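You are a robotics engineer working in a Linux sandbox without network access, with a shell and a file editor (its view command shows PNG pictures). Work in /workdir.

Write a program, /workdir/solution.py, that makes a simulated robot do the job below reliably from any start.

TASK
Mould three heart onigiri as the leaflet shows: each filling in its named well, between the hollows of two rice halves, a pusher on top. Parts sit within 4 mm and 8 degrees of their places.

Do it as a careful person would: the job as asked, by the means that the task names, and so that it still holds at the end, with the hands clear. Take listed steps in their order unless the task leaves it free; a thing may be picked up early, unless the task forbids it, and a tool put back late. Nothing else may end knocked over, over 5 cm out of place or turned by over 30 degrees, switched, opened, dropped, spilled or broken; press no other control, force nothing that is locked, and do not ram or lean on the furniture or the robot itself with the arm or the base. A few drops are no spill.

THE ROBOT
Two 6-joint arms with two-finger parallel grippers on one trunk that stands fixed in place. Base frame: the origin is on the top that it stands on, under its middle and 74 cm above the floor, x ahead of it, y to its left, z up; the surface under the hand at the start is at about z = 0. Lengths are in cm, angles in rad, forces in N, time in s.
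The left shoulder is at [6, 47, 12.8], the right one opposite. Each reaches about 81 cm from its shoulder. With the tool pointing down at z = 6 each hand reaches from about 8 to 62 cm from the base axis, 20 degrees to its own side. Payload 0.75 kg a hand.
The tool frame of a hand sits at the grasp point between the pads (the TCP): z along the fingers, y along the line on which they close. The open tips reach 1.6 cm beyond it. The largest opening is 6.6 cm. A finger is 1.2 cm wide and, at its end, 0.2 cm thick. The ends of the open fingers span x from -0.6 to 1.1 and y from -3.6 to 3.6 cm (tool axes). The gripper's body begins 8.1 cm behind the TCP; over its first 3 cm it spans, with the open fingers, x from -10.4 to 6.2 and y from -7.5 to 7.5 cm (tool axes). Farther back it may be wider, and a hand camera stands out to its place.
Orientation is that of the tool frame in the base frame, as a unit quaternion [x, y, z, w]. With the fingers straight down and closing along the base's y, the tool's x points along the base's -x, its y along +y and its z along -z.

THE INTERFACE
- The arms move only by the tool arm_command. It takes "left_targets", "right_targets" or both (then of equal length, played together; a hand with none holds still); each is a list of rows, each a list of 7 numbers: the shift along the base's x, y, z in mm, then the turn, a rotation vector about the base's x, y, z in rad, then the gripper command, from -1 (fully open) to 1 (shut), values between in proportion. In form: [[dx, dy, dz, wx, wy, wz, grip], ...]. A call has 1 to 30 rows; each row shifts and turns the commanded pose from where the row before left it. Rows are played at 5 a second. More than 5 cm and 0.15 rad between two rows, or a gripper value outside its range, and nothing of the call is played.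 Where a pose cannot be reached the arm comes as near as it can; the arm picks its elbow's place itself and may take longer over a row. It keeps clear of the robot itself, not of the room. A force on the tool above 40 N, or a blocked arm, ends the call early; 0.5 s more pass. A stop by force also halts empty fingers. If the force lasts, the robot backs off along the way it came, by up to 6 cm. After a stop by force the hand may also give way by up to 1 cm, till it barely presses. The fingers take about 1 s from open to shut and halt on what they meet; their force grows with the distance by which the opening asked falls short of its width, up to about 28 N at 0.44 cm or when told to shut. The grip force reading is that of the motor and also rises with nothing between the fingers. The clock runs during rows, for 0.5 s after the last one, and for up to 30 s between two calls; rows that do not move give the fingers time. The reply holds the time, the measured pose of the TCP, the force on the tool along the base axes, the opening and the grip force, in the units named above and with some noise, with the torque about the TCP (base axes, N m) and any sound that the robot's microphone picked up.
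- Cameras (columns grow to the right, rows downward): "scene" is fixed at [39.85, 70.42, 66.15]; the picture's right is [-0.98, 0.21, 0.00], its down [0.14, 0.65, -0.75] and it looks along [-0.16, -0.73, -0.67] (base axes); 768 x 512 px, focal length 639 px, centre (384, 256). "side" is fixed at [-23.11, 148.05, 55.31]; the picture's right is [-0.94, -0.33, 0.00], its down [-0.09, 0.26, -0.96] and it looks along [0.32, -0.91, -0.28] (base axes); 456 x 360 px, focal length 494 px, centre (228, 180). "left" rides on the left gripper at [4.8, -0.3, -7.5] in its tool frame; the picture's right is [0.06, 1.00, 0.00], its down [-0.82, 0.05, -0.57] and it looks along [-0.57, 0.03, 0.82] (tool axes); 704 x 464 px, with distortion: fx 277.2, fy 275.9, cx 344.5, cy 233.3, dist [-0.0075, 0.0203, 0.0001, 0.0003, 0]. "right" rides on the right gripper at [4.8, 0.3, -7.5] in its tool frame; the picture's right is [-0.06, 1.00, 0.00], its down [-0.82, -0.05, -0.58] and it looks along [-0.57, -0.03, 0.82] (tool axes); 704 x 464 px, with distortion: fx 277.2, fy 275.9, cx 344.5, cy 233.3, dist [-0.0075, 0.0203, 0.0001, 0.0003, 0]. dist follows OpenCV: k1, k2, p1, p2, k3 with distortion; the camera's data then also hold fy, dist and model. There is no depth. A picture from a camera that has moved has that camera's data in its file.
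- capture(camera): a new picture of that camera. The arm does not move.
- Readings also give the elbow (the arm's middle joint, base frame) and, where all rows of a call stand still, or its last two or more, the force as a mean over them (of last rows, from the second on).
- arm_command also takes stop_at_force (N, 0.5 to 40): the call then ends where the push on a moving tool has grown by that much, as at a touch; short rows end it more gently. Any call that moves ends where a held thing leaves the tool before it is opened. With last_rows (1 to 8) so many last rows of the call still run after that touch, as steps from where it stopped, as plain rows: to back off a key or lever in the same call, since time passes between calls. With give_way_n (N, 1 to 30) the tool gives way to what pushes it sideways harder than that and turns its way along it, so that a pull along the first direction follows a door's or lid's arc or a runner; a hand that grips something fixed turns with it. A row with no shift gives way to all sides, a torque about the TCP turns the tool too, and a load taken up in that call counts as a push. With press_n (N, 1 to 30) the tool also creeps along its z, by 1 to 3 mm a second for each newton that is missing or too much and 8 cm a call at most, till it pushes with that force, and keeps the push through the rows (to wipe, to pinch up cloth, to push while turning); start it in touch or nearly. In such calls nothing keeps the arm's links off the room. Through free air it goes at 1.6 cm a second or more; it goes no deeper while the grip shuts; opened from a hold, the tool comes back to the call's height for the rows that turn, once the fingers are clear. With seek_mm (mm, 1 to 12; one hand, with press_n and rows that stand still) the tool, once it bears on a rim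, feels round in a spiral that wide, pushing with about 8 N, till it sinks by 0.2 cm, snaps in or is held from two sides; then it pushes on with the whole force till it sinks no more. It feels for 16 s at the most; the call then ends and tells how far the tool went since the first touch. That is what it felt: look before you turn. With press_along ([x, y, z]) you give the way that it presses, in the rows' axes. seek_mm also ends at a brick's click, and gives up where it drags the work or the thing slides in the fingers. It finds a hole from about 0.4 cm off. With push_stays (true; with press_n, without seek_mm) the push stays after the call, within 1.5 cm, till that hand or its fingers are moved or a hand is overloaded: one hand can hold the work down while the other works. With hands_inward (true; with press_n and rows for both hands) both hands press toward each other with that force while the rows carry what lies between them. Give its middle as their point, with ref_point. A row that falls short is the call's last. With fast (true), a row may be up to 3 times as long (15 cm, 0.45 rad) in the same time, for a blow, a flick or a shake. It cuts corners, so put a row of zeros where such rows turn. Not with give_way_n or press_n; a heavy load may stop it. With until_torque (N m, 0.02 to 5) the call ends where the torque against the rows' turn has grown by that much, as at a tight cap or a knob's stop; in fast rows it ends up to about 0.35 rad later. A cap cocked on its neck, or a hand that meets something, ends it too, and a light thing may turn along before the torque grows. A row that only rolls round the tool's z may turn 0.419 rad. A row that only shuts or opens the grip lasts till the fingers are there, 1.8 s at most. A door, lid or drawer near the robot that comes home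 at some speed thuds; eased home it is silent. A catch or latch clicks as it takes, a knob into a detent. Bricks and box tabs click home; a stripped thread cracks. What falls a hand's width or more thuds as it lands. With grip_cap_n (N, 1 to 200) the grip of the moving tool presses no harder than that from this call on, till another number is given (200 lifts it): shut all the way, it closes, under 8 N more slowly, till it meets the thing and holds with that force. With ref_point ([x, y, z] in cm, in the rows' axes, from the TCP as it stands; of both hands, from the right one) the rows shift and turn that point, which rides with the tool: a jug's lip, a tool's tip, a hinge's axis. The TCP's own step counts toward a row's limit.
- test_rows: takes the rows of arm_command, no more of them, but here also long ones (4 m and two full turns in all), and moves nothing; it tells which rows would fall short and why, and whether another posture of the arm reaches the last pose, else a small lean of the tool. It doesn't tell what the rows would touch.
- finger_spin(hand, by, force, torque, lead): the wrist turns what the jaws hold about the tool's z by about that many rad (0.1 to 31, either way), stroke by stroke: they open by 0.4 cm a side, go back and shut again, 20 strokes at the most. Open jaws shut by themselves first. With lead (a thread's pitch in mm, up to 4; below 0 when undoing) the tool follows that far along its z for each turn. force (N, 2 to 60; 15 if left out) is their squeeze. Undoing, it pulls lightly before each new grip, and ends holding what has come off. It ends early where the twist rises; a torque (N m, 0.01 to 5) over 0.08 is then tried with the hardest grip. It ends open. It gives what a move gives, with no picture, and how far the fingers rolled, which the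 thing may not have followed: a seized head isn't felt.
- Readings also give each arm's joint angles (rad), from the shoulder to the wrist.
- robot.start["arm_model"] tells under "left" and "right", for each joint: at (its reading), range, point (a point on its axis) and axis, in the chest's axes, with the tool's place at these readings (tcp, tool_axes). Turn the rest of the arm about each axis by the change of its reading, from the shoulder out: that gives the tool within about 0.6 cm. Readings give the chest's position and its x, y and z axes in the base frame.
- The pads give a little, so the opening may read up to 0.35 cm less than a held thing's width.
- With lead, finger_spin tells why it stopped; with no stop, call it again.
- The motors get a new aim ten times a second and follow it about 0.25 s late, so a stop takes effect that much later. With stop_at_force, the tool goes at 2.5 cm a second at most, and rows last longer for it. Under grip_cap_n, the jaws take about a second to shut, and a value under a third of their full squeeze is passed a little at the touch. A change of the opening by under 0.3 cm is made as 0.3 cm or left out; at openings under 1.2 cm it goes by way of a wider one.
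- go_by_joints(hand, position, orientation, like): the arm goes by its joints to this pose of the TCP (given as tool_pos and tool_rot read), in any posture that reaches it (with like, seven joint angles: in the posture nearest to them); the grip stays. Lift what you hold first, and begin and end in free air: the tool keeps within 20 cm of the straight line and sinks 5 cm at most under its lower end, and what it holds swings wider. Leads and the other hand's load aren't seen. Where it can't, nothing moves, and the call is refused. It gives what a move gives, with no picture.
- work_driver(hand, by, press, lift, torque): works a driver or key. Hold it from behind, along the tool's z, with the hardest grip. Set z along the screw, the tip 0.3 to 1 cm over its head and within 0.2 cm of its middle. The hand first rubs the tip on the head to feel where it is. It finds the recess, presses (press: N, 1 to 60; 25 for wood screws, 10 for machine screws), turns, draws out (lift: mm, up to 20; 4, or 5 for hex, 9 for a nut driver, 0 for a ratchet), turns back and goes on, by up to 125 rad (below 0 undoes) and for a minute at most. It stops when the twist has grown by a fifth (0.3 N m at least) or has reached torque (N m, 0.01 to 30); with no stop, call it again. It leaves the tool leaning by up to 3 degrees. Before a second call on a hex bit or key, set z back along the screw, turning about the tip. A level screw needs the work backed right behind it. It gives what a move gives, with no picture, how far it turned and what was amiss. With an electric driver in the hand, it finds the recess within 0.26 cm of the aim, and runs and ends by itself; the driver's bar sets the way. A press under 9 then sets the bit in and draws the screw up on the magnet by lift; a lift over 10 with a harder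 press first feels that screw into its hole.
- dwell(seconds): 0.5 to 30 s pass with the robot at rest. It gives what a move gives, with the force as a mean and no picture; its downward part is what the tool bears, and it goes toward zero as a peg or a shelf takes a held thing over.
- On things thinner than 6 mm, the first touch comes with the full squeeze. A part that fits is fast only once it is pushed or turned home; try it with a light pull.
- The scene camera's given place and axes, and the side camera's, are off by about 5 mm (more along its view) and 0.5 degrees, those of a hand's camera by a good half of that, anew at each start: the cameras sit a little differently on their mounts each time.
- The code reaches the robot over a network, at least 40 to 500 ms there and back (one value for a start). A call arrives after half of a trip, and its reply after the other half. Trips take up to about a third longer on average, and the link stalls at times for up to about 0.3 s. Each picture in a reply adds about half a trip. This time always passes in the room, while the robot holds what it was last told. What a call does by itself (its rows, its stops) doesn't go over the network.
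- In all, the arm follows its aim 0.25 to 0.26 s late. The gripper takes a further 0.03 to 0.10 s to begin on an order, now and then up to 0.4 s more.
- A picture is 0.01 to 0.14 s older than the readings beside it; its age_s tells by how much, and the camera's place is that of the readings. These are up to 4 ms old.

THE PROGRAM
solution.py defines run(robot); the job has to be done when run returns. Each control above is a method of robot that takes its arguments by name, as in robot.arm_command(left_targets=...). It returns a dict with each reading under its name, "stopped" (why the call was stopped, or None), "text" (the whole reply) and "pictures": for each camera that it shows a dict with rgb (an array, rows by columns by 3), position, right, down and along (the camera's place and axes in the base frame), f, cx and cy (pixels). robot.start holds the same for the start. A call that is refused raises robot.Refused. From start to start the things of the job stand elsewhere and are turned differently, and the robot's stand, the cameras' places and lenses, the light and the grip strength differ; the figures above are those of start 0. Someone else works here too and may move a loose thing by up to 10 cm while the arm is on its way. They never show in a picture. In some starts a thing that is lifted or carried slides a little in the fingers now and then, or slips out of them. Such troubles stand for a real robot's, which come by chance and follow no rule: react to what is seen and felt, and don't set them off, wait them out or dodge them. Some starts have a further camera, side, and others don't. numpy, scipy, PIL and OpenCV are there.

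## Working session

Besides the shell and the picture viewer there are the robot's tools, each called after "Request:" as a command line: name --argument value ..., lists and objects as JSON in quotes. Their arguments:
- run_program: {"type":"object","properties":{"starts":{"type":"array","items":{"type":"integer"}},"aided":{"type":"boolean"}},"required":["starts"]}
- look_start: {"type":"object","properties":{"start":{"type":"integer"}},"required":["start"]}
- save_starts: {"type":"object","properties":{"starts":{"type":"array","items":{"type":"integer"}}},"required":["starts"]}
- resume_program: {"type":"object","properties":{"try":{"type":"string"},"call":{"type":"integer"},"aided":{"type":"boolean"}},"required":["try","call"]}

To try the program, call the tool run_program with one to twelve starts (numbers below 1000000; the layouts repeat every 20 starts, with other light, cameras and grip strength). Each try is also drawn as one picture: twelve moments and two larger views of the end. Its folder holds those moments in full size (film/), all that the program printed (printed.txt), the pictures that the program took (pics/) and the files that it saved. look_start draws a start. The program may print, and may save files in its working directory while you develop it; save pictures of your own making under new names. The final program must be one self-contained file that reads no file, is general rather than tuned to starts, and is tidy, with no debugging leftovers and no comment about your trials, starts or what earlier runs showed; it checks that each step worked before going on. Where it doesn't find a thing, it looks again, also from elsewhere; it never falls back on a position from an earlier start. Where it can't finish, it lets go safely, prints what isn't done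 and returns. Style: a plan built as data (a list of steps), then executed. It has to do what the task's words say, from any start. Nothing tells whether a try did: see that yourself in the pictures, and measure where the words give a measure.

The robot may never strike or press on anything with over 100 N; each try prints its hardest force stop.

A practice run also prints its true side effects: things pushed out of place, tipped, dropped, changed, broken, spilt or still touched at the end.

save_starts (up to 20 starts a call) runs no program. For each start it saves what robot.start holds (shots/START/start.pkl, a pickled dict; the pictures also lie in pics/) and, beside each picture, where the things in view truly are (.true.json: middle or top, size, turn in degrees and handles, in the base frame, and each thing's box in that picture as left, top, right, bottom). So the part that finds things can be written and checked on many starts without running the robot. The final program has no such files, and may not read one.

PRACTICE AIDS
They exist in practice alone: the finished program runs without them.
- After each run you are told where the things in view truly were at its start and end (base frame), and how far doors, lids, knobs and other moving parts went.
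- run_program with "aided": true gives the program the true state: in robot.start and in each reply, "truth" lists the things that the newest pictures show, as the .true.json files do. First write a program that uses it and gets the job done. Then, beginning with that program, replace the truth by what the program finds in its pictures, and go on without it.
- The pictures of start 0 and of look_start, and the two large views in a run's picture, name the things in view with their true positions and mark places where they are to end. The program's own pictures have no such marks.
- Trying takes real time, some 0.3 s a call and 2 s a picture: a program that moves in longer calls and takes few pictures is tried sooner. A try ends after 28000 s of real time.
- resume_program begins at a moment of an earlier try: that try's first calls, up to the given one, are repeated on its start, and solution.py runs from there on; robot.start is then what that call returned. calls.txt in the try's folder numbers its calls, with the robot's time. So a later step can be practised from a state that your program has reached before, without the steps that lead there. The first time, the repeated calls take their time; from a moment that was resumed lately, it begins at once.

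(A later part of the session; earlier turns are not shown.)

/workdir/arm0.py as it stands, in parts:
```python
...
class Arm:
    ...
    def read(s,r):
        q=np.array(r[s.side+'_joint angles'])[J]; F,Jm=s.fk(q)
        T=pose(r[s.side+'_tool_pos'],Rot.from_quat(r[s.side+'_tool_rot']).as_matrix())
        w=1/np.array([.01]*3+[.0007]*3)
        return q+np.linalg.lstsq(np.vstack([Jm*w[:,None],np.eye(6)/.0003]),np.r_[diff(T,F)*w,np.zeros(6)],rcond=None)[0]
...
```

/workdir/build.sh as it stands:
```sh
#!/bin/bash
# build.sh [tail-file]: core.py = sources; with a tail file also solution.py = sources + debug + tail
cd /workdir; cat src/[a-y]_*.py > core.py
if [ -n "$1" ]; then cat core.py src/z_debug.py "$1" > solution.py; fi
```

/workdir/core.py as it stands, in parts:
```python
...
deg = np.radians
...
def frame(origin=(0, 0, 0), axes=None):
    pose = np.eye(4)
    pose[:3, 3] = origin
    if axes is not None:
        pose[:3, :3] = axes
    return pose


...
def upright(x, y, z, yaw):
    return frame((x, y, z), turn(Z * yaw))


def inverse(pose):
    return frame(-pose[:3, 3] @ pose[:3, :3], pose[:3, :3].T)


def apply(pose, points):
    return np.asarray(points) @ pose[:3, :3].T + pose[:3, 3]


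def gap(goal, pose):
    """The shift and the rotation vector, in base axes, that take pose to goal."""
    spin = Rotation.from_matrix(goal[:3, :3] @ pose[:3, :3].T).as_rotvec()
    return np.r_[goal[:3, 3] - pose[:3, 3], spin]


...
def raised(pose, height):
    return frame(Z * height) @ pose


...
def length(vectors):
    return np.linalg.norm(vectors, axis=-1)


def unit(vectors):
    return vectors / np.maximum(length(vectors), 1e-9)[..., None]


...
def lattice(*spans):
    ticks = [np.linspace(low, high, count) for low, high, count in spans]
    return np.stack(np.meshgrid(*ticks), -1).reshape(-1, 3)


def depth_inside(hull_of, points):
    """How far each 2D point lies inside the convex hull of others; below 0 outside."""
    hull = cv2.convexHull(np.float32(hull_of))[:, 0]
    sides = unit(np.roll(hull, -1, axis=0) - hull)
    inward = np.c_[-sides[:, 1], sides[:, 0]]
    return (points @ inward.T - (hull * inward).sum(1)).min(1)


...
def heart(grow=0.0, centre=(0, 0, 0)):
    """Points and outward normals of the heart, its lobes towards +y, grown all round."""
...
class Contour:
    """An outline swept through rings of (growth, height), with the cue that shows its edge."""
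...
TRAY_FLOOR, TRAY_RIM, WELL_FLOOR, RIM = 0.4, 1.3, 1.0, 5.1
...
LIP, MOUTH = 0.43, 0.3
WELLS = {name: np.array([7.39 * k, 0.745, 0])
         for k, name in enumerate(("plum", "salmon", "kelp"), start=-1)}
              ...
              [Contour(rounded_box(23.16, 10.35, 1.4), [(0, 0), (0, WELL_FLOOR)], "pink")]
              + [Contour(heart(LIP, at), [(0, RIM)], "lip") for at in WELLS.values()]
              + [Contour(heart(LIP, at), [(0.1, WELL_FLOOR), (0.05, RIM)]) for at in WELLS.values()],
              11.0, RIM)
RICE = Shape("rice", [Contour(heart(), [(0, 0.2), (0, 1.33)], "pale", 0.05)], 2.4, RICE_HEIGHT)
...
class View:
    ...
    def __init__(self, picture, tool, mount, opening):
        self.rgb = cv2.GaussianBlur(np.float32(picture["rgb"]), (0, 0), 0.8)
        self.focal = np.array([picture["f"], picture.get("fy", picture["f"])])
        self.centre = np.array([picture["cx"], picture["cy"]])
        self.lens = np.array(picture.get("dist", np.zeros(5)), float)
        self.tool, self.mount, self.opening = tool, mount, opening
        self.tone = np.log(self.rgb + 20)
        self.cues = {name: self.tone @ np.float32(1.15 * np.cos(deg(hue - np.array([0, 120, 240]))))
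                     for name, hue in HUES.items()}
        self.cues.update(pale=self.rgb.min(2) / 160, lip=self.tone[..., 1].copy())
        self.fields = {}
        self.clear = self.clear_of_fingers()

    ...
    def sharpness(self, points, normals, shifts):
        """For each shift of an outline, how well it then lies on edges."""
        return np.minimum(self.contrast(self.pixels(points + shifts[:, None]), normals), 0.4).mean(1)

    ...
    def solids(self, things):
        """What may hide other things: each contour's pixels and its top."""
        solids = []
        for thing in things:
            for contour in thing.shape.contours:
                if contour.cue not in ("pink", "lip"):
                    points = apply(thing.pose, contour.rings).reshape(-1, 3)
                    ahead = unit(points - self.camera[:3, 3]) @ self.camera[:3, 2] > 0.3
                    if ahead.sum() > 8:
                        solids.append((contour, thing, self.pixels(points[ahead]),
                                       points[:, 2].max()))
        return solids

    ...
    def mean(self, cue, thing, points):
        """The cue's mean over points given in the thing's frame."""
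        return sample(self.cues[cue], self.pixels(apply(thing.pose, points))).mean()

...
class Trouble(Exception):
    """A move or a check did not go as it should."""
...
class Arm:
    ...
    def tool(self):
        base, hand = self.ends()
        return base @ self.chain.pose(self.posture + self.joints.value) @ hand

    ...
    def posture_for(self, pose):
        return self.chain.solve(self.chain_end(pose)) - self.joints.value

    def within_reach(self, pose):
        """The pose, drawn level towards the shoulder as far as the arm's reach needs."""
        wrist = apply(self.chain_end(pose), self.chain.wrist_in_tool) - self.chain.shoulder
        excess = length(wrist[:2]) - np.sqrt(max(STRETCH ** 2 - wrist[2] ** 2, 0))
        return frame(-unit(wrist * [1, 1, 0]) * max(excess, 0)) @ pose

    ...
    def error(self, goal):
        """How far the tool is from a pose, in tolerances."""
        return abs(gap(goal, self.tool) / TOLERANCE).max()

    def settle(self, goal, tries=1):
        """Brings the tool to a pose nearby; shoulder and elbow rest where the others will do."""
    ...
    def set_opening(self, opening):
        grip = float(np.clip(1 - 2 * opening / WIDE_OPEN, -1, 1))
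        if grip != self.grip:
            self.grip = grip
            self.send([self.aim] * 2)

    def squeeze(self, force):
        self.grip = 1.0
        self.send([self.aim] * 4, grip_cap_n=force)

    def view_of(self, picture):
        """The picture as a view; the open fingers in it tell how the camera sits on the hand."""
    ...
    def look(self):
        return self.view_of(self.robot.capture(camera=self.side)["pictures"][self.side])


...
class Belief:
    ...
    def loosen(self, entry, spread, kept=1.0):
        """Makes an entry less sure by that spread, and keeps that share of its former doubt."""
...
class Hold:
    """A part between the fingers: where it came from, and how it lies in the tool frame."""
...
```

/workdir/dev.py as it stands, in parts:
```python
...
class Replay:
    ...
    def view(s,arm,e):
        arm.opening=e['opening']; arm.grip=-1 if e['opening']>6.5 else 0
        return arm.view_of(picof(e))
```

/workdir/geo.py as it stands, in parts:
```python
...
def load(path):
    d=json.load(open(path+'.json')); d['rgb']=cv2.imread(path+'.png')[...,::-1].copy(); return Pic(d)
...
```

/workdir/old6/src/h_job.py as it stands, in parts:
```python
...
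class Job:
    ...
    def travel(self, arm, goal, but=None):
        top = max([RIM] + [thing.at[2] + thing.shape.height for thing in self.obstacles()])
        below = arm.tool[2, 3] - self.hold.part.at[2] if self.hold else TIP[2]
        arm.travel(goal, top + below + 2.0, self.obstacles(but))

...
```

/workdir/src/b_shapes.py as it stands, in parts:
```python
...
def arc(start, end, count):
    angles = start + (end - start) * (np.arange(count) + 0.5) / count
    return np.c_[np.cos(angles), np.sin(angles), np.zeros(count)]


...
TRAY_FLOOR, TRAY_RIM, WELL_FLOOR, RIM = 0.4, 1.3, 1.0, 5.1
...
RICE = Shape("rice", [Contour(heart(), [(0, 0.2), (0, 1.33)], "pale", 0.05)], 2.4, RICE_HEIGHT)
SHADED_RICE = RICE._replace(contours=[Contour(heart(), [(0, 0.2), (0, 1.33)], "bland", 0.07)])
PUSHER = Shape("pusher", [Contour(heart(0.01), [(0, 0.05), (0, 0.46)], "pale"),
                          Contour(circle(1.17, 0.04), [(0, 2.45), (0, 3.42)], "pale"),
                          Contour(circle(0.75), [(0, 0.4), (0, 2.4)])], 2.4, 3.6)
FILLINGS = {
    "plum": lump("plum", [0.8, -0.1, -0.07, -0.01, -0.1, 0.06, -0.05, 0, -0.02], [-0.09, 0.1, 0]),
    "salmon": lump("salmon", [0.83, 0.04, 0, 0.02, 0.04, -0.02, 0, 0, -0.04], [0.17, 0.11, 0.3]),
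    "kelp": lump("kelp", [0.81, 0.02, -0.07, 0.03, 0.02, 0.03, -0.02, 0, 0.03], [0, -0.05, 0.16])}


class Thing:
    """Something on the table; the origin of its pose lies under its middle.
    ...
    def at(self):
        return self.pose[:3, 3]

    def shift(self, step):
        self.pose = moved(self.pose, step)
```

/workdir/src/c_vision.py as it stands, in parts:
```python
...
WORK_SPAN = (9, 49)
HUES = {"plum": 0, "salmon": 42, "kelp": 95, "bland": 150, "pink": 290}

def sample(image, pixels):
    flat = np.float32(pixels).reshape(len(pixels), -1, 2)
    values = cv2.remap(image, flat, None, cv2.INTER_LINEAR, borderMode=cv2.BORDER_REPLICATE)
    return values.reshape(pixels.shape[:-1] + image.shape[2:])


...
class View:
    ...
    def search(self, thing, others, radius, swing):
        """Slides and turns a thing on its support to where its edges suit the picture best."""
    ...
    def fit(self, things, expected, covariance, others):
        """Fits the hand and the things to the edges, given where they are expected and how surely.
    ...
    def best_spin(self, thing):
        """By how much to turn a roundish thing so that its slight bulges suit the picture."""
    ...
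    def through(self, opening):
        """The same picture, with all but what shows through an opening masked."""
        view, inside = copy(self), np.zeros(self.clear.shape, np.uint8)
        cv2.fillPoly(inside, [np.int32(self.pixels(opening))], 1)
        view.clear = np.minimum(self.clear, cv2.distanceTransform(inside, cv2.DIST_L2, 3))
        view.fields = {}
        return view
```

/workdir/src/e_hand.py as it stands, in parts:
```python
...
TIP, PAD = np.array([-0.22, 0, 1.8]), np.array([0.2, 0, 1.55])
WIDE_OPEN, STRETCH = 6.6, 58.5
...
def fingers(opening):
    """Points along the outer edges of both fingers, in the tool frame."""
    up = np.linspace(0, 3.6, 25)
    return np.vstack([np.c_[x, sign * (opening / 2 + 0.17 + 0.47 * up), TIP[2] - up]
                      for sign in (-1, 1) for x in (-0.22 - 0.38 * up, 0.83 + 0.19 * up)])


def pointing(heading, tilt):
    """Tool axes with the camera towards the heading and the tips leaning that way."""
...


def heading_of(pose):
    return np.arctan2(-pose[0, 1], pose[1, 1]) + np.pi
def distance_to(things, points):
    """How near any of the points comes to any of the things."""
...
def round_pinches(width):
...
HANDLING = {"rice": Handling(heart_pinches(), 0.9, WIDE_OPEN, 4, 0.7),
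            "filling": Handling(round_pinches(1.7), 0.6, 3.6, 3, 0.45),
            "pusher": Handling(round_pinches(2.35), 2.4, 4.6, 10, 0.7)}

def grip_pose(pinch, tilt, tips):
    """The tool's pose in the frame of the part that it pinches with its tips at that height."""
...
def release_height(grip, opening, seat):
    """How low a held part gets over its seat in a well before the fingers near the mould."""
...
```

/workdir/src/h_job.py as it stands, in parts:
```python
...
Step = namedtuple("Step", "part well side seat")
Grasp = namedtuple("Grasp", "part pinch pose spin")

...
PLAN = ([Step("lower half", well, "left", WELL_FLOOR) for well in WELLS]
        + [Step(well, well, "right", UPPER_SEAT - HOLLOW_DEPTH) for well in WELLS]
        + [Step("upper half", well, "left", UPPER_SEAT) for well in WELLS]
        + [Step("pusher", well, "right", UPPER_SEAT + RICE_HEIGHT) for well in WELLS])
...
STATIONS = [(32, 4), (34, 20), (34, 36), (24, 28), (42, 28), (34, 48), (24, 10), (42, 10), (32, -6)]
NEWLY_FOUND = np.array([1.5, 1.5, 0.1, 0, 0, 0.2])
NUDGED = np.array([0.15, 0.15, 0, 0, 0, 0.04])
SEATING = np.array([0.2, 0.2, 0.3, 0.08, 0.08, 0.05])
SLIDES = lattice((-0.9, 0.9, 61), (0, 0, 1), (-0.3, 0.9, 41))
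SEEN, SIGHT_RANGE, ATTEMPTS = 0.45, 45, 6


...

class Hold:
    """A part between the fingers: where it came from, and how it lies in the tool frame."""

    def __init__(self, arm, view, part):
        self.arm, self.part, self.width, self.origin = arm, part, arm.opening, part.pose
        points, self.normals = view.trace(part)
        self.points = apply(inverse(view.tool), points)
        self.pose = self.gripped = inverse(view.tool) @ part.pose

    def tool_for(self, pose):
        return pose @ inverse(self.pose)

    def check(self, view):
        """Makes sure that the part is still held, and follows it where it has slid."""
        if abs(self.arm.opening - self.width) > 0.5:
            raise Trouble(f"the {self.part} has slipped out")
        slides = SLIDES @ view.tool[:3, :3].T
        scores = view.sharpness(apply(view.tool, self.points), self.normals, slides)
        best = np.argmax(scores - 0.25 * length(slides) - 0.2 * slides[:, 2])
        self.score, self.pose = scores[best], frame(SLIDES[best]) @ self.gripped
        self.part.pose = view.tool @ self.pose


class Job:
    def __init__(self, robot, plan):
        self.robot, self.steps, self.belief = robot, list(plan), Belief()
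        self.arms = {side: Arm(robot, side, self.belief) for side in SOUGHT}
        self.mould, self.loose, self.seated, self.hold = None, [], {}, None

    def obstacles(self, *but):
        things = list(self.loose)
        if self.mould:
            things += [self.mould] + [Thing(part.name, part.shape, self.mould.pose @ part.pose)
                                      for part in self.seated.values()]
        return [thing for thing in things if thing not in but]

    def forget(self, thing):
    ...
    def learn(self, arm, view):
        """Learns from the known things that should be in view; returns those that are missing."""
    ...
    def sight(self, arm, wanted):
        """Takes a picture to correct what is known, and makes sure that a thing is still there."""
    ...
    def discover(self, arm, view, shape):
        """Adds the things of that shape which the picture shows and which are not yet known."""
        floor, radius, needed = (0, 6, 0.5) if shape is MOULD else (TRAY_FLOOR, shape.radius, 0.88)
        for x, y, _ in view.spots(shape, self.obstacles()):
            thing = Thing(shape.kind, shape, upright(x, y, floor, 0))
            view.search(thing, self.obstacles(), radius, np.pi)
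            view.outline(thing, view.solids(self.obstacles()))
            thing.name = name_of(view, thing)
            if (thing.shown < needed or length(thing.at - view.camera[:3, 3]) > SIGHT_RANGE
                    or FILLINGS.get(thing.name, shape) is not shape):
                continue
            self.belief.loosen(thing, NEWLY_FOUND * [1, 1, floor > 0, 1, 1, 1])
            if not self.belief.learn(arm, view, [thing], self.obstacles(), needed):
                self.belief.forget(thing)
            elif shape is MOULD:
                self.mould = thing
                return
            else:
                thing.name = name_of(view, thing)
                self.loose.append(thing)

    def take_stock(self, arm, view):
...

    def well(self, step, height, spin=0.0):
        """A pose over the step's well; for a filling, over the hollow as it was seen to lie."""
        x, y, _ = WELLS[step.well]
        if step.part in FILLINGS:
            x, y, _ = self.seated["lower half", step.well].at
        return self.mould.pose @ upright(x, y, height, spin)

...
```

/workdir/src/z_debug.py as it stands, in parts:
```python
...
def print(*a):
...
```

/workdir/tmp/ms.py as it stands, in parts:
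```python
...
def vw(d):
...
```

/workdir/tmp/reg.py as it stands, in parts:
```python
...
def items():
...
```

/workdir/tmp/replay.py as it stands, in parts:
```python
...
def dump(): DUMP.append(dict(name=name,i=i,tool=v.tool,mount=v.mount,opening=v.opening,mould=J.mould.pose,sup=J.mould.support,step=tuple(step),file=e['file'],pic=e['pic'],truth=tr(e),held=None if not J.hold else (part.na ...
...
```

```bash
cd /workdir; cat tmp/keep_* | grep -v " pus" | grep "\[" | cut -c1-260; cat tmp/slides.py | head -30
```

```text
 0 8 low 0.40 0.23 0.25 0.28 0.28[-0.03  0.12] 0.38 
 0 49 plu 0.40 0.35 0.30[0.   0.09] 0.32 0.32 0.33 0.35 
 0 63 sal 0.38[-0.06  0.09] 0.37[-0.09  0.15] 0.39 0.39 0.40 0.39 
 0 88 upp 0.40 0.24 0.29 0.28 0.27 0.27 0.27[-0.06  0.09] 0.27[-0.03  0.09] 
 1 55 plu 0.40 0.31 0.36 0.34 0.34[-0.03  0.09] 0.35 
 16 52 plu 0.40 0.35 0.36 0.32 0.33 0.34[0.   0.09] 0.32 
 16 88 kel 0.39 0.39[0.   0.09] 0.38[-0.06  0.18] 0.40 0.37 
 16 114 kel 0.40 0.38 0.40 0.40 0.39[0.   0.09] 0.40 0.39 
 2 51 plu 0.40 0.36 0.33 0.36[0.   0.15] 0.36[0.   0.15] 0.36[0.   0.15] 0.36 
 2 102 upp 0.35 0.34[0.06 0.09] 0.32[0.06 0.06] 0.33[0.06 0.09] 0.39[0.   0.18] 0.39[0.03 0.09] 
 2 116 upp 0.39 0.37 0.36 0.38[0.03 0.09] 0.39 0.39[0.06 0.06] 
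 4 55 plu 0.40 0.38[-0.06  0.06] 0.40 0.40 0.37 0.29 0.39 
 4 68 plu 0.40 0.37 0.39 0.39 0.35 0.31[-0.18  0.06]
 8 16 low 0.33 0.30[0.06 0.06] 0.30 0.32[0.06 0.06] 0.38[0.06 0.12] 0.38[0.06 0.15] 
 8 71 sal 0.39 0.40 0.37 0.37[-0.06  0.06] 0.36 0.39 
 8 97 upp 0.33 0.32 0.32[0.06 0.06] 0.37 0.35 0.34[0.03 0.12] 0.40 
from dev import *
import sys
for name in sys.argv[1:]:
    L,caps=loadrun(name); first=None; print(name)
    for i,e in enumerate(caps):
        H=[d for d in e.get('things',[]) if d['held']]
        if not H: first=None; continue
        H=H[0]
        if first is None:
            first=e['before']['things']; first=inverse(e['before']['tool'])@min([d for d in caps[i-1]['things'] if d['kind']==H['kind']],key=lambda d:length(d['pose'][:3,3]-caps[i-1]['tool'][:3,3]))['pose']
            first=inverse(caps[i-1]['tool'])@e['before']['tool']@first; w0=caps[i-1]['opening']; print('  ',i,e['n'],H['name'],'w',w0,end=': '); y0=None
            T=[t for t in caps[i-1]['r']['truth'] if 'foot_top_z' in t]; P=caps[i-1]['tool']@first
            t=min(T,key=lambda t:length(np.array(t['centre'])-P[:3,3])); y0=wrapped(yaw_of(true_pose(t))-yaw_of(P))
        T=[t for t in e['r']['truth'] if 'foot_top_z' in t]; TM=[t for t in T if 'mould' in t['name']]
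        if 'sight_mould' not in e['where'] or not TM: continue
        M=[d for d in e['things'] if d['name']=='mould'][0]; back=true_pose(TM[0])@inverse(M['pose']); tool=back@e['tool']
        P=tool@first; c=apply(P,Z*SHAPES[H['name']].height/2)
        cand=[t for t in T if shape_of(t['name']) is SHAPES[H['name']]]
        if not cand: continue
        t=min(cand,key=lambda t:length(np.array(t['centre'])-c)); d=(np.array(t['centre'])-c)@tool[:3,:3]
        tl=t['tilt'] if t['tilt']<90 else 180-t['tilt']
        print('(%+.2f %+.2f %+.2f y%+.0f t%d/%.0f w%.2f)'%(*d,np.degrees(wrapped(yaw_of(true_pose(t))-yaw_of(P))),tl,np.degrees(tilt_of(P)),e['opening']),end=' ') if (first is not None and ('sight_mould' not in caps[i-1]['where'] or 'sight_mould' not in caps[i-2]['where'] or not any(d['held'] for d in caps[i+1]['things']))) else None
        if not any(d['held'] for d in caps[i+1].get('things',[])): print()
```

```bash
cd /workdir; python - <<'E'
import re
p='src/b_shapes.py'; s=open(p).read()
s=s.replace('''              + [Contour(heart(LIP, at), [(0, RIM)], "lip") for at in WELLS.values()]
''','''              + [Contour(heart(LIP, at), [(0, RIM)], "lip") for at in WELLS.values()]
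              + [Contour(heart(MOUTH, at), [(0, RIM)], "mouth") for at in WELLS.values()]
''')
open(p,'w').write(s)
p='src/c_vision.py'; s=open(p).read()
s=s.replace('''lip=self.tone[..., 1].copy())''','''lip=+self.tone[..., 1], mouth=-self.tone[..., 1])''')
s=s.replace('''not in ("pink", "lip")''','''not in ("pink", "lip", "mouth")''')
open(p,'w').write(s)
E
./build.sh
cat > tmp/replay2.py <<'E'
import sys; sys.path.insert(0,'.')
import dev, core, numpy as np, pickle
from core import *
MAPS=[]; old=Hold.check; WIDE=lattice((-0.9,0.9,61),(0,0,1),(-0.9,0.9,61))
def check(self,view):
    sc=view.sharpness(apply(view.tool,self.points),self.normals,WIDE@view.tool[:3,:3].T)
    MAPS.append(dict(id=id(self),name=self.part.name,scores=sc,down=-view.tool[2,:3])); KEEP.append(self); old(self,view)
KEEP=[]; Hold.check=check
exec(open('tmp/replay.py').read())
pickle.dump(MAPS,open('tmp/maps_'+sys.argv[1]+'.pkl','wb'))
E
(for s in 0 1 2; do python tmp/replay2.py 006_start$s; done > tmp/o1 2>&1 &) ; for s in 4 8 16; do python tmp/replay2.py 006_start$s; done > tmp/o2 2>&1; sleep 20; cat tmp/o1 tmp/o2 | cut -c1-125
```

```text
006_start0
  8 lower half pts50 (-0.02 -0.03 -0.04 m0.91/0.29) (+0.01 +0.03 -0.07 m0.77/0.34) | est [ 0.1  -0.3   1.58] t2 s0.88/1.00 tr
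 20 lower half pts50 (-0.06 +0.04 +0.01 m0.91/0.50) (-0.11 +0.07 -0.09 m0.81/0.42) | est [-0.12  0.02  1.56] t2 s0.90/0.74 tr
 32 lower half pts49 (-0.04 +0.02 -0.05 m0.87/0.19) (-0.01 +0.01 -0.09 m0.78/0.35) | est [-0.03 -0.07  1.2 ] t1 s0.92/1.00 tr
 49 plum       pts29 (-0.10 +0.07 +0.03 m0.79/0.58) (-0.07 +0.03 -0.01 m0.84/0.43) | est [ 0.24 -0.22  2.4 ] t2 s0.94/1.00 tr
 63 salmon     pts24 (-0.02 +0.10 +0.04 m0.85/0.53) (+0.04 +0.05 -0.14 m0.76/0.39) | est [-0.35 -0.14  2.74] t1 s0.92/1.00 tr
 75 kelp       pts27 (-0.04 +0.08 -0.08 m0.82/0.68) (-0.02 +0.02 -0.02 m0.85/0.43) | est [-0.23 -0.12  2.29] t4 s0.73/1.00 tr
 88 upper half pts50 (-0.09 +0.09 -0.02 m0.85/0.22) (-0.04 +0.02 +0.05 m0.86/0.34) | est [ 0.33 -0.31  3.85] t3 s0.72/0.71 tr
102 upper half pts51 (-0.03 +0.01 -0.02 m0.90/0.49) (-0.01 +0.10 +0.01 m0.87/0.44) | est [-0.11  0.06  3.17] t2 s0.98/1.00 tr
115 upper half pts51 (+0.02 +0.05 +0.08 m0.91/0.19) (-0.04 +0.06 +0.05 m0.84/0.30) | est [ 0.04 -0.1   3.03] t2 s0.97/1.00 tr
129 pusher     pts33 (-0.03 -0.00 -0.18 m0.77/0.55) (-0.05 +0.03 -0.18 m0.73/0.56) | est [0.12 0.02 6.1 ] t1 s1.00/0.88 true 
142 pusher     pts45 (-0.07 -0.09 -0.14 m0.79/0.46) (-0.02 -0.03 -0.09 m0.79/0.41) | est [-0.05 -0.02  6.14] t2 s1.00/0.87 tr
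156 pusher     pts37 (-0.03 +0.03 -0.25 m0.72/0.40) (+0.18 -0.07 +0.10 m0.77/0.52) | est [ 0.11 -0.03  6.05] t1 s1.00/0.73 tr
006_start1
  8 lower half pts48 (-0.03 +0.07 -0.07 m0.94/0.31) (+0.03 +0.08 -0.00 m0.81/0.38) | est [ 0.33 -0.11  2.15] t2 s0.80/1.00 tr
 23 lower half pts51 (+0.05 +0.06 -0.02 m0.87/0.47) (+0.04 +0.05 +0.01 m0.77/0.52) | est [ 0.29 -0.21  2.01] t1 s0.89/1.00 tr
 39 lower half pts52 (-0.02 +0.06 -0.07 m0.87/0.33) (+0.01 +0.05 +0.01 m0.75/0.40) | est [ 0.33 -0.19  2.07] t3 s0.92/1.00 tr
 55 plum       pts26 (-0.03 +0.05 -0.05 m0.96/0.39) (+0.01 +0.06 -0.10 m0.88/0.34) | est [0.03 0.11 2.55] t0 s1.00/1.00 true 
 67 salmon     pts27 (+0.08 -0.03 -0.06 m0.77/0.50) (+0.08 -0.01 -0.06 m0.81/0.41) | est [0.03 0.03 3.01] t5 s1.00/1.00 true 
 79 kelp       pts26 (+0.14 -0.07 -0.07 m0.93/0.67) (+0.12 -0.09 -0.09 m0.79/0.37) 006_start2
  6 lower half pts52 (-0.09 +0.06 -0.03 m0.88/0.30) (-0.12 +0.03 +0.02 m0.84/0.35) | est [ 0.14 -0.2   1.66] t5 s0.91/0.98 tr
 19 lower half pts51 (-0.08 -0.01 -0.04 m0.99/0.43) (-0.08 +0.08 +0.01 m0.93/0.47) | est [-0.13 -0.09  1.56] t2 s0.94/1.00 tr
 32 lower half pts51 (-0.02 +0.08 +0.03 m0.92/0.57) (+0.07 +0.03 -0.01 m0.89/0.50) | est [ 0.05 -0.16  1.63] t3 s0.89/1.00 tr
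 51 plum       pts28 (-0.02 -0.04 +0.07 m0.87/0.52) (-0.02 +0.00 +0.06 m0.84/0.42) | est [ 0.07 -0.11  2.56] t2 s0.92/1.00 tr
 64 salmon     pts23 (-0.01 -0.02 +0.02 m0.84/0.49) (+0.15 +0.07 +0.03 m0.78/0.39) | est [0.15 0.04 2.99] t5 s1.00/1.00 true 
 76 kelp       pts28 (+0.07 -0.09 -0.06 m0.91/0.70) (+0.11 -0.00 +0.06 m0.94/0.41) | est [0.2  0.02 2.36] t2 s1.00/1.00 true 
 88 upper half pts51 (+0.01 +0.07 -0.03 m0.87/0.21) (-0.03 -0.00 -0.03 m0.85/0.36) | est [ 0.17 -0.12  3.05] t1 s0.94/1.00 tr
102 upper half pts52 (+0.13 -0.01 +0.05 m0.93/0.48) (+0.05 -0.06 +0.03 m0.91/0.52) | est [ 0.01 -0.08  3.12] t2 s0.94/1.00 tr
116 upper half pts49 (+0.06 -0.01 -0.01 m0.83/0.55) (+0.10 -0.02 -0.05 m0.88/0.54) | est [0.19 0.02 3.08] t1 s0.97/1.00 true 
128 pusher     pts34 (+0.01 -0.02 -0.15 m0.80/0.48) (-0.10 +0.07 +0.19 m0.74/0.57) | est [-0.01 -0.07  6.09] t2 s1.00/1.00 tr
141 pusher     pts38 (+0.03 +0.04 -0.07 m0.85/0.44) (+0.04 -0.03 -0.06 m0.84/0.46) | est [-0.01 -0.    6.02] t1 s1.00/0.90 tr
153 pusher     pts38 (+0.02 +0.00 -0.01 m0.69/0.49) (+0.01 -0.00 -0.04 m0.75/0.61) | est [0.03 0.1  5.98] t1 s1.00/1.00 true 
006_start4
   miss 4 [('lower half', np.float64(0.09), np.float64(1.0), True)]
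 11 lower half pts53 (+0.01 +0.04 -0.05 m0.82/0.23) (+0.09 +0.10 +0.63 m0.79/0.30) | est [-0.1  -0.1   1.47] t1 s0.74/1.00 tr
 26 lower half pts51 (+0.05 -0.01 +0.04 m0.84/0.40) (+0.04 -0.03 +0.01 m0.75/0.40) | est [-0.03 -0.02  1.83] t1 s0.83/0.70 tr
 39 lower half pts55 (-0.02 +0.00 +0.03 m0.86/0.24) (-0.00 +0.04 -0.05 m0.55/0.30) | est [0.1  0.12 1.22] t3 s0.94/1.00 true 
 55 plum       pts26 (-0.00 +0.18 -0.09 m0.78/0.70)  68 plum       pts27 (-0.04 +0.12 -0.06 m0.77/0.72) (-0.01 -0.03 +0.61 m0
   miss 4 [('lower half', np.float64(0.2), np.float64(1.0), True)]
 16 lower half pts48 (-0.02 +0.10 -0.16 m0.79/0.58) (-0.00 +0.03 -0.07 m0.73/0.53) | est [0.02 0.09 1.61] t3 s0.86/1.00 true 
 28 lower half pts48 (+0.03 +0.04 +0.01 m0.81/0.48) (-0.00 -0.02 +0.03 m0.73/0.58) | est [0.15 0.06 1.62] t1 s0.80/1.00 true 
 44 lower half pts53 (+0.01 -0.06 -0.02 m0.95/0.30) (-0.02 -0.05 -0.02 m0.69/0.37) | est [0.08 0.03 1.72] t2 s0.77/1.00 true 
 58 plum       pts27 (+0.03 +0.04 -0.02 m0.79/0.73) (+0.01 -0.01 -0.03 m0.91/0.42) | est [0.18 0.11 2.4 ] t3 s1.00/1.00 true 
 71 salmon     pts23 (+0.07 -0.04 -0.09 m0.86/0.50) (+0.07 +0.06 -0.09 m0.86/0.39) | est [0.23 0.12 2.87] t4 s1.00/1.00 true 
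 83 kelp       pts26 (+0.17 -0.08 -0.02 m0.83/0.48) (+0.12 -0.01 -0.05 m0.74/0.39) | est [0.19 0.16 2.39] t1 s0.96/1.00 true 
 97 upper half pts49 (-0.03 +0.05 -0.05 m0.81/0.57) (-0.05 +0.05 -0.00 m0.68/0.53) | est [-0.09  0.07  3.03] t2 s1.00/1.00 tr
110 upper half pts51 117 upper half pts50 (-0.01 +0.06 -0.07 m0.77/0.52) (+0.03 +0.07 -0.08 m0.73/0.58) | est [0.1  0.13 3.08
131 upper half pts51 (+0.00 +0.03 -0.06 m0.96/0.27) (+0.05 +0.05 +0.00 m0.73/0.38) | est [ 0.06 -0.03  3.11] t1 s0.98/1.00 tr
143 pusher     pts36 (+0.00 -0.04 -0.05 m0.74/0.88) (-0.04 -0.08 +0.04 m0.72/0.61) | est [0.14 0.24 6.05] t2 s1.00/0.93 true 
157 pusher     pts40 (-0.02 -0.08 +0.04 m0.79/0.38) (+0.04 -0.04 -0.04 m0.62/0.42) | est [-0.02  0.01  5.98] t1 s1.00/0.97 tr
168 pusher     pts39 (-0.07 +0.08 -0.09 m0.56/0.52) (+0.10 +0.08 +0.25 m0.59/0.63) | est [-0.05  0.09  6.09] t0 s1.00/1.00 tr
006_start16
  8 lower half pts51 (-0.04 +0.04 -0.06 m0.90/0.39) (+0.02 +0.06 +0.12 m0.85/0.44) | est [-0.06 -0.13  2.02] t3 s0.89/0.98 tr
 21 lower half pts49 (-0.05 +0.08 -0.04 m0.96/0.61) (-0.08 +0.08 +0.04 m0.87/0.61) | est [ 0.13 -0.03  1.42] t3 s0.94/1.00 tr
 36 lower half pts50 (-0.02 +0.08 -0.04 m0.87/0.52) (-0.06 +0.03 +0.02 m0.82/0.49) | est [-0.18 -0.13  1.76] t1 s0.93/0.82 tr
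 52 plum       pts29 (-0.13 +0.11 +0.07 m0.78/0.52) (-0.11 +0.04 +0.05 m0.82/0.50) | est [ 0.12 -0.04  2.42] t2 s0.94/1.00 tr
 65 salmon     pts24 (-0.00 -0.02 -0.06 m0.86/0.48) (+0.02 +0.09 -0.03 m0.76/0.39) | est [ 0.11 -0.04  3.01] t4 s1.00/1.00 tr
 78 kelp       pts27 (-0.05 +0.01 -0.13 m0.89/0.68)  88 kelp       pts26 (+0.05 +0.05 +0.06 m0.90/0.76)  99 kelp       pts27 
128 upper half pts52 (-0.06 +0.05 +0.00 m0.84/0.37) (+0.03 -0.00 +0.03 m0.78/0.34) | est [-0.05  0.1   2.92] t4 s0.95/1.00 tr
139 upper half pts48 (+0.00 +0.06 -0.04 m0.90/0.60) (-0.05 +0.01 +0.04 m0.85/0.64) | est [0.06 0.09 3.11] t1 s0.94/1.00 true 
153 upper half pts49 (-0.03 +0.04 -0.07 m0.79/0.49) (-0.11 +0.03 +0.00 m0.87/0.44) | est [ 0.18 -0.06  3.05] t1 s0.97/1.00 tr
167 pusher     pts33 (-0.02 +0.10 -0.06 m0.70/0.49) (-0.03 +0.07 -0.10 m0.75/0.56) | est [0.04 0.06 6.11] t1 s1.00/1.00 true 
180 pusher     pts43 (-0.06 +0.03 -0.07 m0.86/0.64) (+0.03 +0.03 +0.01 m0.85/0.67) | est [-0.   -0.11  6.16] t1 s1.00/0.87 tr
194 pusher     pts38 (-0.08 -0.03 -0.06 m0.76/0.44) (-0.06 -0.03 -0.02 m0.79/0.51) | est [-0.05 -0.07  6.03] t1 s1.00/0.89 tr
```

```bash
cd /workdir; cat > tmp/rules.py <<'E'
import sys; sys.path.insert(0,'.')
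from dev import *
WIDE=lattice((-0.9,0.9,61),(0,0,1),(-0.9,0.9,61))
M=[]
for s in (0,1,2,4,8,16):
    m=pickle.load(open(f'tmp/maps_006_start{s}.pkl','rb')); ids=[]
    for d in m:
        if d['id'] not in ids: ids.append(d['id'])
    pus=[i for i in ids if any(d['id']==i and d['name']=='pusher' for d in m)]
    bad={0:[pus[2]] if s==0 else [],8:pus[:1],4:[ids[0]]+ids[3:]}.get(s,[])
    M+=[d for d in m if d['id'] not in bad]
print(len(M))
def rule(d,s,margin,side,down,up,floor):
    g=unit(d['down']*[1,0,1]); C=WIDE+g*s   # candidate slides
    along=C@g; lat=length(C-along[:,None]*g)
    cur=d['scores'][length(C).argmin()]
    val=d['scores']-side*lat-down*np.maximum(along,0)-up*np.maximum(-along,0)
    k=val.argmax()
    c=C[k] if val[k]>cur+margin and d['scores'][k]>floor else np.zeros(3)
    return length(c-g*s)
for args in [(0,.25,.05,.45,0),(0.03,.4,.05,.4,0),(0.05,.4,.05,.4,0),(0.05,.8,.05,.4,0),(0.03,.8,.05,.4,0.3),(0.05,.8,.05,.4,0.3),(0.08,.8,.05,.4,0.3),(0.05,1.5,.05,.4,0.3)]:
    out=''
    for s in (0,0.2,0.35,0.6):
        e=np.array([rule(d,s,*args) for d in M]); out+=' | s%.2f rms %.3f >.1 %2d >.22 %2d'%(s,np.sqrt((e**2).mean()),(e>.1).sum(),(e>.22).sum())
    print(args,out)
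E
python tmp/rules.py
```

```text
369
(0, 0.25, 0.05, 0.45, 0)  | s0.00 rms 0.043 >.1 12 >.22  3 | s0.20 rms 0.123 >.1 169 >.22  3 | s0.35 rms 0.171 >.1 175 >.22 77 | s0.60 rms 0.225 >.1 178 >.22 83
(0.03, 0.4, 0.05, 0.4, 0)  | s0.00 rms 0.015 >.1  1 >.22  0 | s0.20 rms 0.165 >.1 256 >.22  0 | s0.35 rms 0.193 >.1 176 >.22 100 | s0.60 rms 0.254 >.1 175 >.22 83
(0.05, 0.4, 0.05, 0.4, 0)  | s0.00 rms 0.010 >.1  0 >.22  0 | s0.20 rms 0.178 >.1 293 >.22  0 | s0.35 rms 0.240 >.1 212 >.22 164 | s0.60 rms 0.320 >.1 196 >.22 115
(0.05, 0.8, 0.05, 0.4, 0)  | s0.00 rms 0.003 >.1  0 >.22  0 | s0.20 rms 0.179 >.1 297 >.22  0 | s0.35 rms 0.239 >.1 202 >.22 164 | s0.60 rms 0.324 >.1 179 >.22 113
(0.03, 0.8, 0.05, 0.4, 0.3)  | s0.00 rms 0.013 >.1  1 >.22  0 | s0.20 rms 0.171 >.1 272 >.22  0 | s0.35 rms 0.217 >.1 191 >.22 129 | s0.60 rms 0.299 >.1 181 >.22 103
(0.05, 0.8, 0.05, 0.4, 0.3)  | s0.00 rms 0.003 >.1  0 >.22  0 | s0.20 rms 0.181 >.1 304 >.22  0 | s0.35 rms 0.253 >.1 221 >.22 184 | s0.60 rms 0.356 >.1 200 >.22 135
(0.08, 0.8, 0.05, 0.4, 0.3)  | s0.00 rms 0.000 >.1  0 >.22  0 | s0.20 rms 0.191 >.1 337 >.22  0 | s0.35 rms 0.285 >.1 266 >.22 239 | s0.60 rms 0.406 >.1 220 >.22 168
(0.05, 1.5, 0.05, 0.4, 0.3)  | s0.00 rms 0.000 >.1  0 >.22  0 | s0.20 rms 0.181 >.1 302 >.22  0 | s0.35 rms 0.252 >.1 208 >.22 186 | s0.60 rms 0.358 >.1 181 >.22 135
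```

```bash
cd /workdir; python - <<'E'
p='src/h_job.py'; s=open(p).read()
head=s[:s.index('    def well(self, step')]
head=head.replace('Grasp = namedtuple("Grasp", "part pinch pose spin")','Grasp = namedtuple("Grasp", "part pose width heading")')
head=head.replace('''SEATING = np.array([0.2, 0.2, 0.3, 0.08, 0.08, 0.05])
SLIDES = lattice((-0.9, 0.9, 61), (0, 0, 1), (-0.3, 0.9, 41))
SEEN, SIGHT_RANGE, ATTEMPTS = 0.45, 45, 6
''','''ASTRAY = np.array([0, 0, 0.25, 0, 0, 0])
SEATING = np.array([0.2, 0.2, 0.3, 0.08, 0.08, 0.05])
SLIDES = lattice((-0.9, 0.9, 61), (0, 0, 1), (-0.6, 0.9, 51))
TILTS = deg(np.arange(5, 41, 5))
SEEN, SIGHT_RANGE, ATTEMPTS = 0.48, 45, 7
SEATED, ASKEW, ABSENT = "seated", "askew", "absent"
''')
head=head.replace('''        best = np.argmax(scores - 0.25 * length(slides) - 0.2 * slides[:, 2])
        self.score, self.pose = scores[best], frame(SLIDES[best]) @ self.gripped
''','''        costs = (0.04 * (length(slides) > 0.01) + 0.4 * length(slides[:, :2])
                 + np.maximum(0.3 * slides[:, 2], -0.05 * slides[:, 2]))
        self.pose = frame(SLIDES[np.argmax(scores - costs)]) @ self.gripped
''')
head=head.replace('''class Hold:''','''def rice_seating(view, well, seat):
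    """Judges a half by how pale its top should look, and by whether the well's wall is bare."""
    def paleness(points):
        pixels = view.pixels(apply(well, points))
        return sample(view.cues["white"], pixels)[sample(view.clear, pixels) > 1]

    top = np.vstack([share * heart()[0] for share in (0.6, 0.7, 0.8)]) + Z * (seat + 1.5)
    wall = heart(MOUTH - 0.1, Z * RIM)[0]
    behind = view.pixels(apply(well, heart(0.3, Z * (seat + 1.4))[0]))
    wall = paleness(wall[depth_inside(behind, view.pixels(apply(well, wall))) < 0])
    lip = paleness(heart(MOUTH, Z * RIM)[0])
    view = view.through(apply(well, heart(MOUTH - 0.1, Z * RIM)[0]))
    top = paleness(top)
    if min(len(top), len(lip)) < 20:
        raise Trouble("the well is not in view")
    pink, level = np.percentile(lip, 25), np.median(top)
    if np.sum(wall - pink > 0.3) > 5:
        return ASKEW
    if level - pink < (0.08 if seat == WELL_FLOOR else 0.3):
        return ABSENT
    return SEATED if np.mean(abs(top - level) < 0.22) > 0.65 else ASKEW


def part_seating(view, well, seat, shape):
    """Judges a filling or a pusher by where its outline is found."""
    part = Thing(shape.kind, shape, raised(well, seat))
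    if shape is not PUSHER:
        view = view.through(apply(well, heart(MOUTH, Z * RIM)[0]))
        view.search(part, [], 2, 0)
    view.fit([part], [part.pose], np.diag(np.r_[np.zeros(6), SEATING]) ** 2, [])
    if part.support < 0.6:
        return ABSENT
    miss = gap(part.pose, raised(well, seat))
    if shape is PUSHER and max(abs(miss[2]) / 0.4, length(miss[3:]) / deg(8)) > 1:
        return ASKEW
    return SEATED if length(miss[:2]) < 0.6 else ASKEW


class Hold:''')
head=head.replace("self.mould, self.loose, self.seated, self.hold = None, [], {}, None","self.mould, self.loose, self.seated, self.hold = None, [], [], None\n        self.troubled = False")
head=head.replace("for part in self.seated.values()]","for part in self.seated]")
head=head.replace('''            self.belief.loosen(thing, NEWLY_FOUND * [1, 1, floor > 0, 1, 1, 1])
''','''            spread = NEWLY_FOUND + ASTRAY * self.troubled
            self.belief.loosen(thing, spread * [1, 1, floor > 0, 1, 1, 1])
''')
tail='''    def travel(self, arm, goal, *but):
        top = max([RIM] + [part.at[2] + part.shape.height for part in self.seated])
        below = -(arm.tool[2, :3] @ self.hold.pose[:3, 3]) if self.hold else TIP[2]
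        arm.travel(goal, top + below + 2, self.obstacles(*but))

    def park(self, arm):
        self.travel(arm, frame((25, 42 * arm.outward, 18), pointing(np.pi, 0)))

    def overlook(self, arm, x, y, z):
        """Brings the hand's camera straight over a place."""
        axes = pointing(-arm.outward * np.pi / 2, deg(30))
        self.travel(arm, arm.within_reach(frame((x, y, z), axes)))

    def lacks(self, step):
        """Whether fewer parts of the step's sort are known than the steps to come will use."""
        return (sum(thing.name == step.part for thing in self.loose)
                < sum(later.part == step.part for later in self.steps))

    def survey(self, arm, step):
        """Looks over the table from one station after the other, until nothing is lacking."""
        for count, (x, y) in enumerate(STATIONS, start=1):
            self.overlook(arm, x, y * arm.outward, 24)
            self.take_stock(arm, arm.look())
            if count > 1 and self.mould and not self.lacks(step):
                break
        if not self.mould:
            raise Trouble("the mould is not to be found")

    def well(self, step, height=0.0, spin=0.0):
        return self.mould.pose @ upright(*WELLS[step.well][:2], height, spin)

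    def picking_cost(self, arm, part, pose):
        """How hard it is to take a part with this grip, and the hand's roll there."""
        others, tool = self.obstacles(part), part.pose @ pose
        beside = distance_to(others, apply(tool, fingers(HANDLING[part.shape.kind].opening)))
        return arm.strain(tool, others) + 10 * max(0.8 - beside, 0), arm.posture_for(tool)[5]

    def placing_cost(self, arm, step, pose, opening):
        """How hard it is to put a part into its well with this grip, and the hand's roll there."""
        release = release_height(pose, opening, step.seat)
        tools = [self.well(step, height) @ pose for height in (release, RIM + 1.5)]
        strain = max(arm.strain(tool, self.obstacles()) for tool in tools)
        return strain + 4 * (release - step.seat), arm.posture_for(tools[0])[5]

    def choose(self, arm, step):
        """The part and the grip that are easiest both on the tray and at the well."""
        best, least = None, np.inf
        parts = [thing for thing in self.loose if thing.name == step.part]
        if not parts:
            raise Trouble(f"no {step.part} is to be found")
        pinches, tips, _, _, release = HANDLING[parts[0].shape.kind]
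        same = np.eye(len(pinches), dtype=bool) | (step.part in FILLINGS)
        for tilt in TILTS:
            poses = [grip_pose(pinch, tilt, tips) for pinch in pinches]
            placing = np.array([self.placing_cost(arm, step, pose, pinch.width + release)
                                for pinch, pose in zip(pinches, poses)])
            placing[:, 0] += np.array([pinch.cost for pinch in pinches]) + (tilt / 0.35) ** 2
            for part in parts if placing[:, 0].min() < least else ():
                picking = np.array([self.picking_cost(arm, part, pose) for pose in poses])
                rolls = abs(picking[:, 1:] - placing[:, 1])
                costs = np.where(same, picking[:, :1] + placing[:, 0] + rolls / 3, np.inf)
                i, k = np.unravel_index(costs.argmin(), costs.shape)
                if costs[i, k] < least:
                    best = Grasp(part, poses[i], pinches[i].width, pinches[k].heading)
                    least = costs[i, k]
        if best is None:
            raise Trouble(f"no grip brings the {step.part} to the {step.well} well")
        return best

    def home_in(self, arm, goal, thing, tolerance):
        """Moves and looks in turn until the tool is seen to be at a goal that follows a thing."""
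        for _ in range(4):
            arm.settle(goal(), 3)
            self.sight(arm, thing)
            if arm.error(goal()) < tolerance:
                return
        if arm.error(goal()) > 2.5 * tolerance:
            raise Trouble(f"the {arm.side} hand does not come to its place at the {thing}")

    def pick(self, arm, grasp):
        part, pose, handling = grasp.part, grasp.pose, HANDLING[grasp.part.shape.kind]

        def goal(up=0.0):
            return raised(part.pose @ pose, up)

        arm.set_opening(handling.opening)
        self.travel(arm, goal(8), part)
        self.sight(arm, part)
        arm.settle(goal(2.2))
        view = self.sight(arm, part)
        if part.name in FILLINGS:
            spin = upright(0, 0, 0, view.best_spin(part))
            part.pose, pose = part.pose @ spin, inverse(spin) @ pose
            self.belief.loosen(part, NUDGED)
            self.learn(arm, view)
        arm.settle(goal(1.2))
        self.home_in(arm, goal, part, 2)
        arm.squeeze(handling.force)
        if abs(arm.opening - grasp.width) > 0.5:
            raise Trouble(f"the fingers did not get the {part}")
        across = arm.tool[:3, 1] * [1, 1, 0]
        part.shift(np.r_[across * (across @ (arm.tool - goal())[:3, 3]), 0, 0, 0])
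        self.belief.loosen(part, NUDGED)
        self.hold = Hold(arm, self.sight(arm, part), part)
        self.forget(part)
        arm.settle(raised(arm.tool, 2.5))
        self.hold.check(arm.look())

    def place(self, arm, step, heading):
        hold, mould = self.hold, self.mould
        opening = hold.width + HANDLING[hold.part.shape.kind].release
        spin = heading - heading_of(inverse(hold.pose)) if step.part in FILLINGS else 0

        def goal(height):
            return hold.tool_for(self.well(step, height, spin))

        over, ahead = goal(RIM + 5), arc(*[heading_of(goal(0))] * 2, 1)[0]
        vantages = {back: arm.within_reach(frame(-back * ahead) @ over) for back in (5, 2.5, 0)}
        back = min(vantages, key=lambda k: arm.strain(vantages[k], self.obstacles()) - 0.8 * k)
        self.travel(arm, vantages[back])
        self.belief.loosen(mould, NUDGED / 2)
        self.sight(arm, mould)
        arm.settle(arm.within_reach(goal(RIM + 2)))
        self.sight(arm, mould)
        self.home_in(arm, lambda: goal(RIM + 0.55), mould, 1.6)
        release = release_height(inverse(hold.pose), opening, step.seat)
        if release < RIM - 1.5:
            arm.settle(goal(release + 0.8), 2)
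        self.home_in(arm, lambda: goal(release), mould, 1.8)
        arm.set_opening(opening)
        self.hold = None
        arm.settle(arm.within_reach(raised(arm.tool, RIM + 4 - release)))
        arm.set_opening(WIDE_OPEN)

    def seating(self, arm, step):
        """Looks whether the step's part is in its well as it should be."""
        view, shape = self.sight(arm, self.mould), SHAPES[step.part]
        if shape is RICE:
            return rice_seating(view, self.well(step), step.seat)
        return part_seating(view, self.well(step), step.seat, shape)

    def put_back(self, arm):
        """Sets the held part down where it came from."""
        hold = self.hold
        if arm.tool[2, 3] < 12:
            arm.settle(arm.within_reach(raised(arm.tool, 3)))
        self.travel(arm, hold.tool_for(raised(hold.origin, 4)))
        view = arm.look()
        hold.check(view)
        self.learn(arm, view)
        for height in (1, 0.15):
            arm.settle(hold.tool_for(raised(hold.origin, height)), 2)

    def let_go(self, arm):
        """Leaves the hand empty, open and above everything."""
        try:
            if self.hold and abs(arm.opening - self.hold.width) < 0.5:
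                self.put_back(arm)
        except Trouble as trouble:
            print(trouble)
        self.hold = None
        if arm.grip == 1 and arm.opening > 0.8:
            arm.set_opening(arm.opening + 0.45)
        arm.settle(arm.within_reach(raised(arm.tool, max(12 - arm.tool[2, 3], 0))))
        arm.set_opening(WIDE_OPEN)

    def perform(self, step):
        """Carries out one step, starting anew after any trouble; returns how the part lies."""
        arm, fetched = self.arms[step.side], False
        for attempt in range(ATTEMPTS):
            try:
                if attempt:
                    self.let_go(arm)
                if fetched:
                    if not self.mould:
                        self.survey(arm, step)
                    self.overlook(arm, *self.well(step)[:2, 3] + (0, 1.5 * arm.outward), 12.5)
                    seating = self.seating(arm, step)
                    if seating != ABSENT:
                        return seating
                    fetched = False
                if attempt or not self.mould or self.lacks(step):
                    self.survey(arm, step)
                grasp = self.choose(arm, step)
                self.pick(arm, grasp)
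                fetched = True
                self.place(arm, step, grasp.heading)
                if self.seating(arm, step) == SEATED:
                    return SEATED
                print(f"the {step.part} in the {step.well} well needs a second look")
            except Trouble as trouble:
                print(trouble)
                self.troubled = True
        return ABSENT

    def withdraw(self, arm):
        for _ in range(2):
            try:
                self.let_go(arm)
                return self.park(arm)
            except Trouble as trouble:
                print(trouble)

    def carry_out(self):
        for arm in self.arms.values():
            arm.view_of(self.robot.start["pictures"][arm.side])
        working = self.arms["right"]
        while self.steps:
            step = self.steps[0]
            if step.side != working.side:
                self.withdraw(working)
                working = self.arms[step.side]
            seating = self.perform(step)
            if seating != SEATED:
                print(f"the {step.part} is {seating} in the {step.well} well")
                break
            place = frame(WELLS[step.well] + Z * step.seat)
            self.seated.append(Thing(step.part, SHAPES[step.part], place))
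            self.steps.pop(0)
        self.withdraw(working)
        for step in self.steps:
            print(f"not done: {step.part} into the {step.well} well")


def run(robot):
    Job(robot, PLAN).carry_out()
'''
open(p,'w').write(head+tail)
p='src/b_shapes.py'; s=open(p).read()
s=s.replace('''SHADED_RICE = RICE._replace(contours=[Contour(heart(), [(0, 0.2), (0, 1.33)], "bland", 0.07)])
''','')
s=s.replace('''[0, -0.05, 0.16])}
''','''[0, -0.05, 0.16])}
SHAPES = {"lower half": RICE, "upper half": RICE, "pusher": PUSHER, **FILLINGS}
''')
open(p,'w').write(s)
p='src/c_vision.py'; s=open(p).read()
s=s.replace('"bland": 150','"white": 150')
open(p,'w').write(s)
p='src/e_hand.py'; s=open(p).read()
s=s.replace('round_pinches(2.35), 2.4,','round_pinches(2.35), 1.9,')
open(p,'w').write(s)
E
sed -i 's/^SHAPES={.*$/SHAPES={**core.SHAPES,"mould":MOULD}/' dev.py; ./build.sh
cat > tmp/wells3.py <<'E'
import sys; sys.path.insert(0,'.'); sys.path.insert(0,'tmp')
from ms import *
from collections import Counter
C=Counter(); lines=[]
for d in D:
    if d['held']: continue
    v,p=vw(d); part,well=d['step'][:2]
    W=d['mould']@frame(WELLS[well]); tests=[(part,part,W,d['step'][3])]
    if part in FILLINGS: tests.append(('no upper','upper half',W,2.6))
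    if part=='lower half': tests.append(('no filling',well,W,1.8))
    if part=='upper half': tests.append(('no pusher','pusher',W,4.2))
    if part=='lower half' and well!='kelp': tests.append(('no lower',part,d['mould']@frame(WELLS[well]+X*7.39),1.0))
    for n,part,W,seat in tests:
        v.tool=d['tool']
        try: r=rice_seating(v,W,seat) if 'half' in part else part_seating(v,W,seat,SHAPES[part])
        except Trouble as t: r=str(t)
        C[n,r]+=1
        if r!=('absent' if n[:3]=='no ' else 'seated'): print(n,d['name'],d['i'],r)
print(sorted(C.items()))
E
python tmp/wells3.py
```

```text
no filling 006_start0 16 askew
upper half 006_start0 98 askew
no pusher 006_start0 98 seated
no pusher 006_start0 110 askew
no pusher 006_start0 123 askew
no filling 006_start1 17 askew
no filling 006_start1 33 seated
no filling 006_start2 15 seated
no pusher 006_start2 98 askew
no pusher 006_start2 110 askew
no pusher 006_start2 124 askew
lower half 006_start4 21 askew
no filling 006_start4 35 seated
no filling 006_start8 24 seated
no filling 006_start8 38 seated
no pusher 006_start8 106 askew
no pusher 006_start8 127 askew
no pusher 006_start8 138 askew
no filling 006_start16 17 seated
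no pusher 006_start16 135 askew
no pusher 006_start16 148 askew
no pusher 006_start16 163 askew
[(('kelp', 'seated'), 4), (('lower half', 'askew'), 1), (('lower half', 'seated'), 17), (('no filling', 'absent'), 10), (('no filling', 'askew'), 2), (('no filling', 'seated'), 6), (('no lower', 'absent'), 12), (('no pusher', 'askew'), 11), (('no pusher', 'seated'), 1), (('no upper', 'absent'), 14), (('plum', 'seated'), 5), (('pusher', 'seated'), 12), (('salmon', 'seated'), 5), (('upper half', 'askew'), 1), (('upper half', 'seated'), 11)]
```

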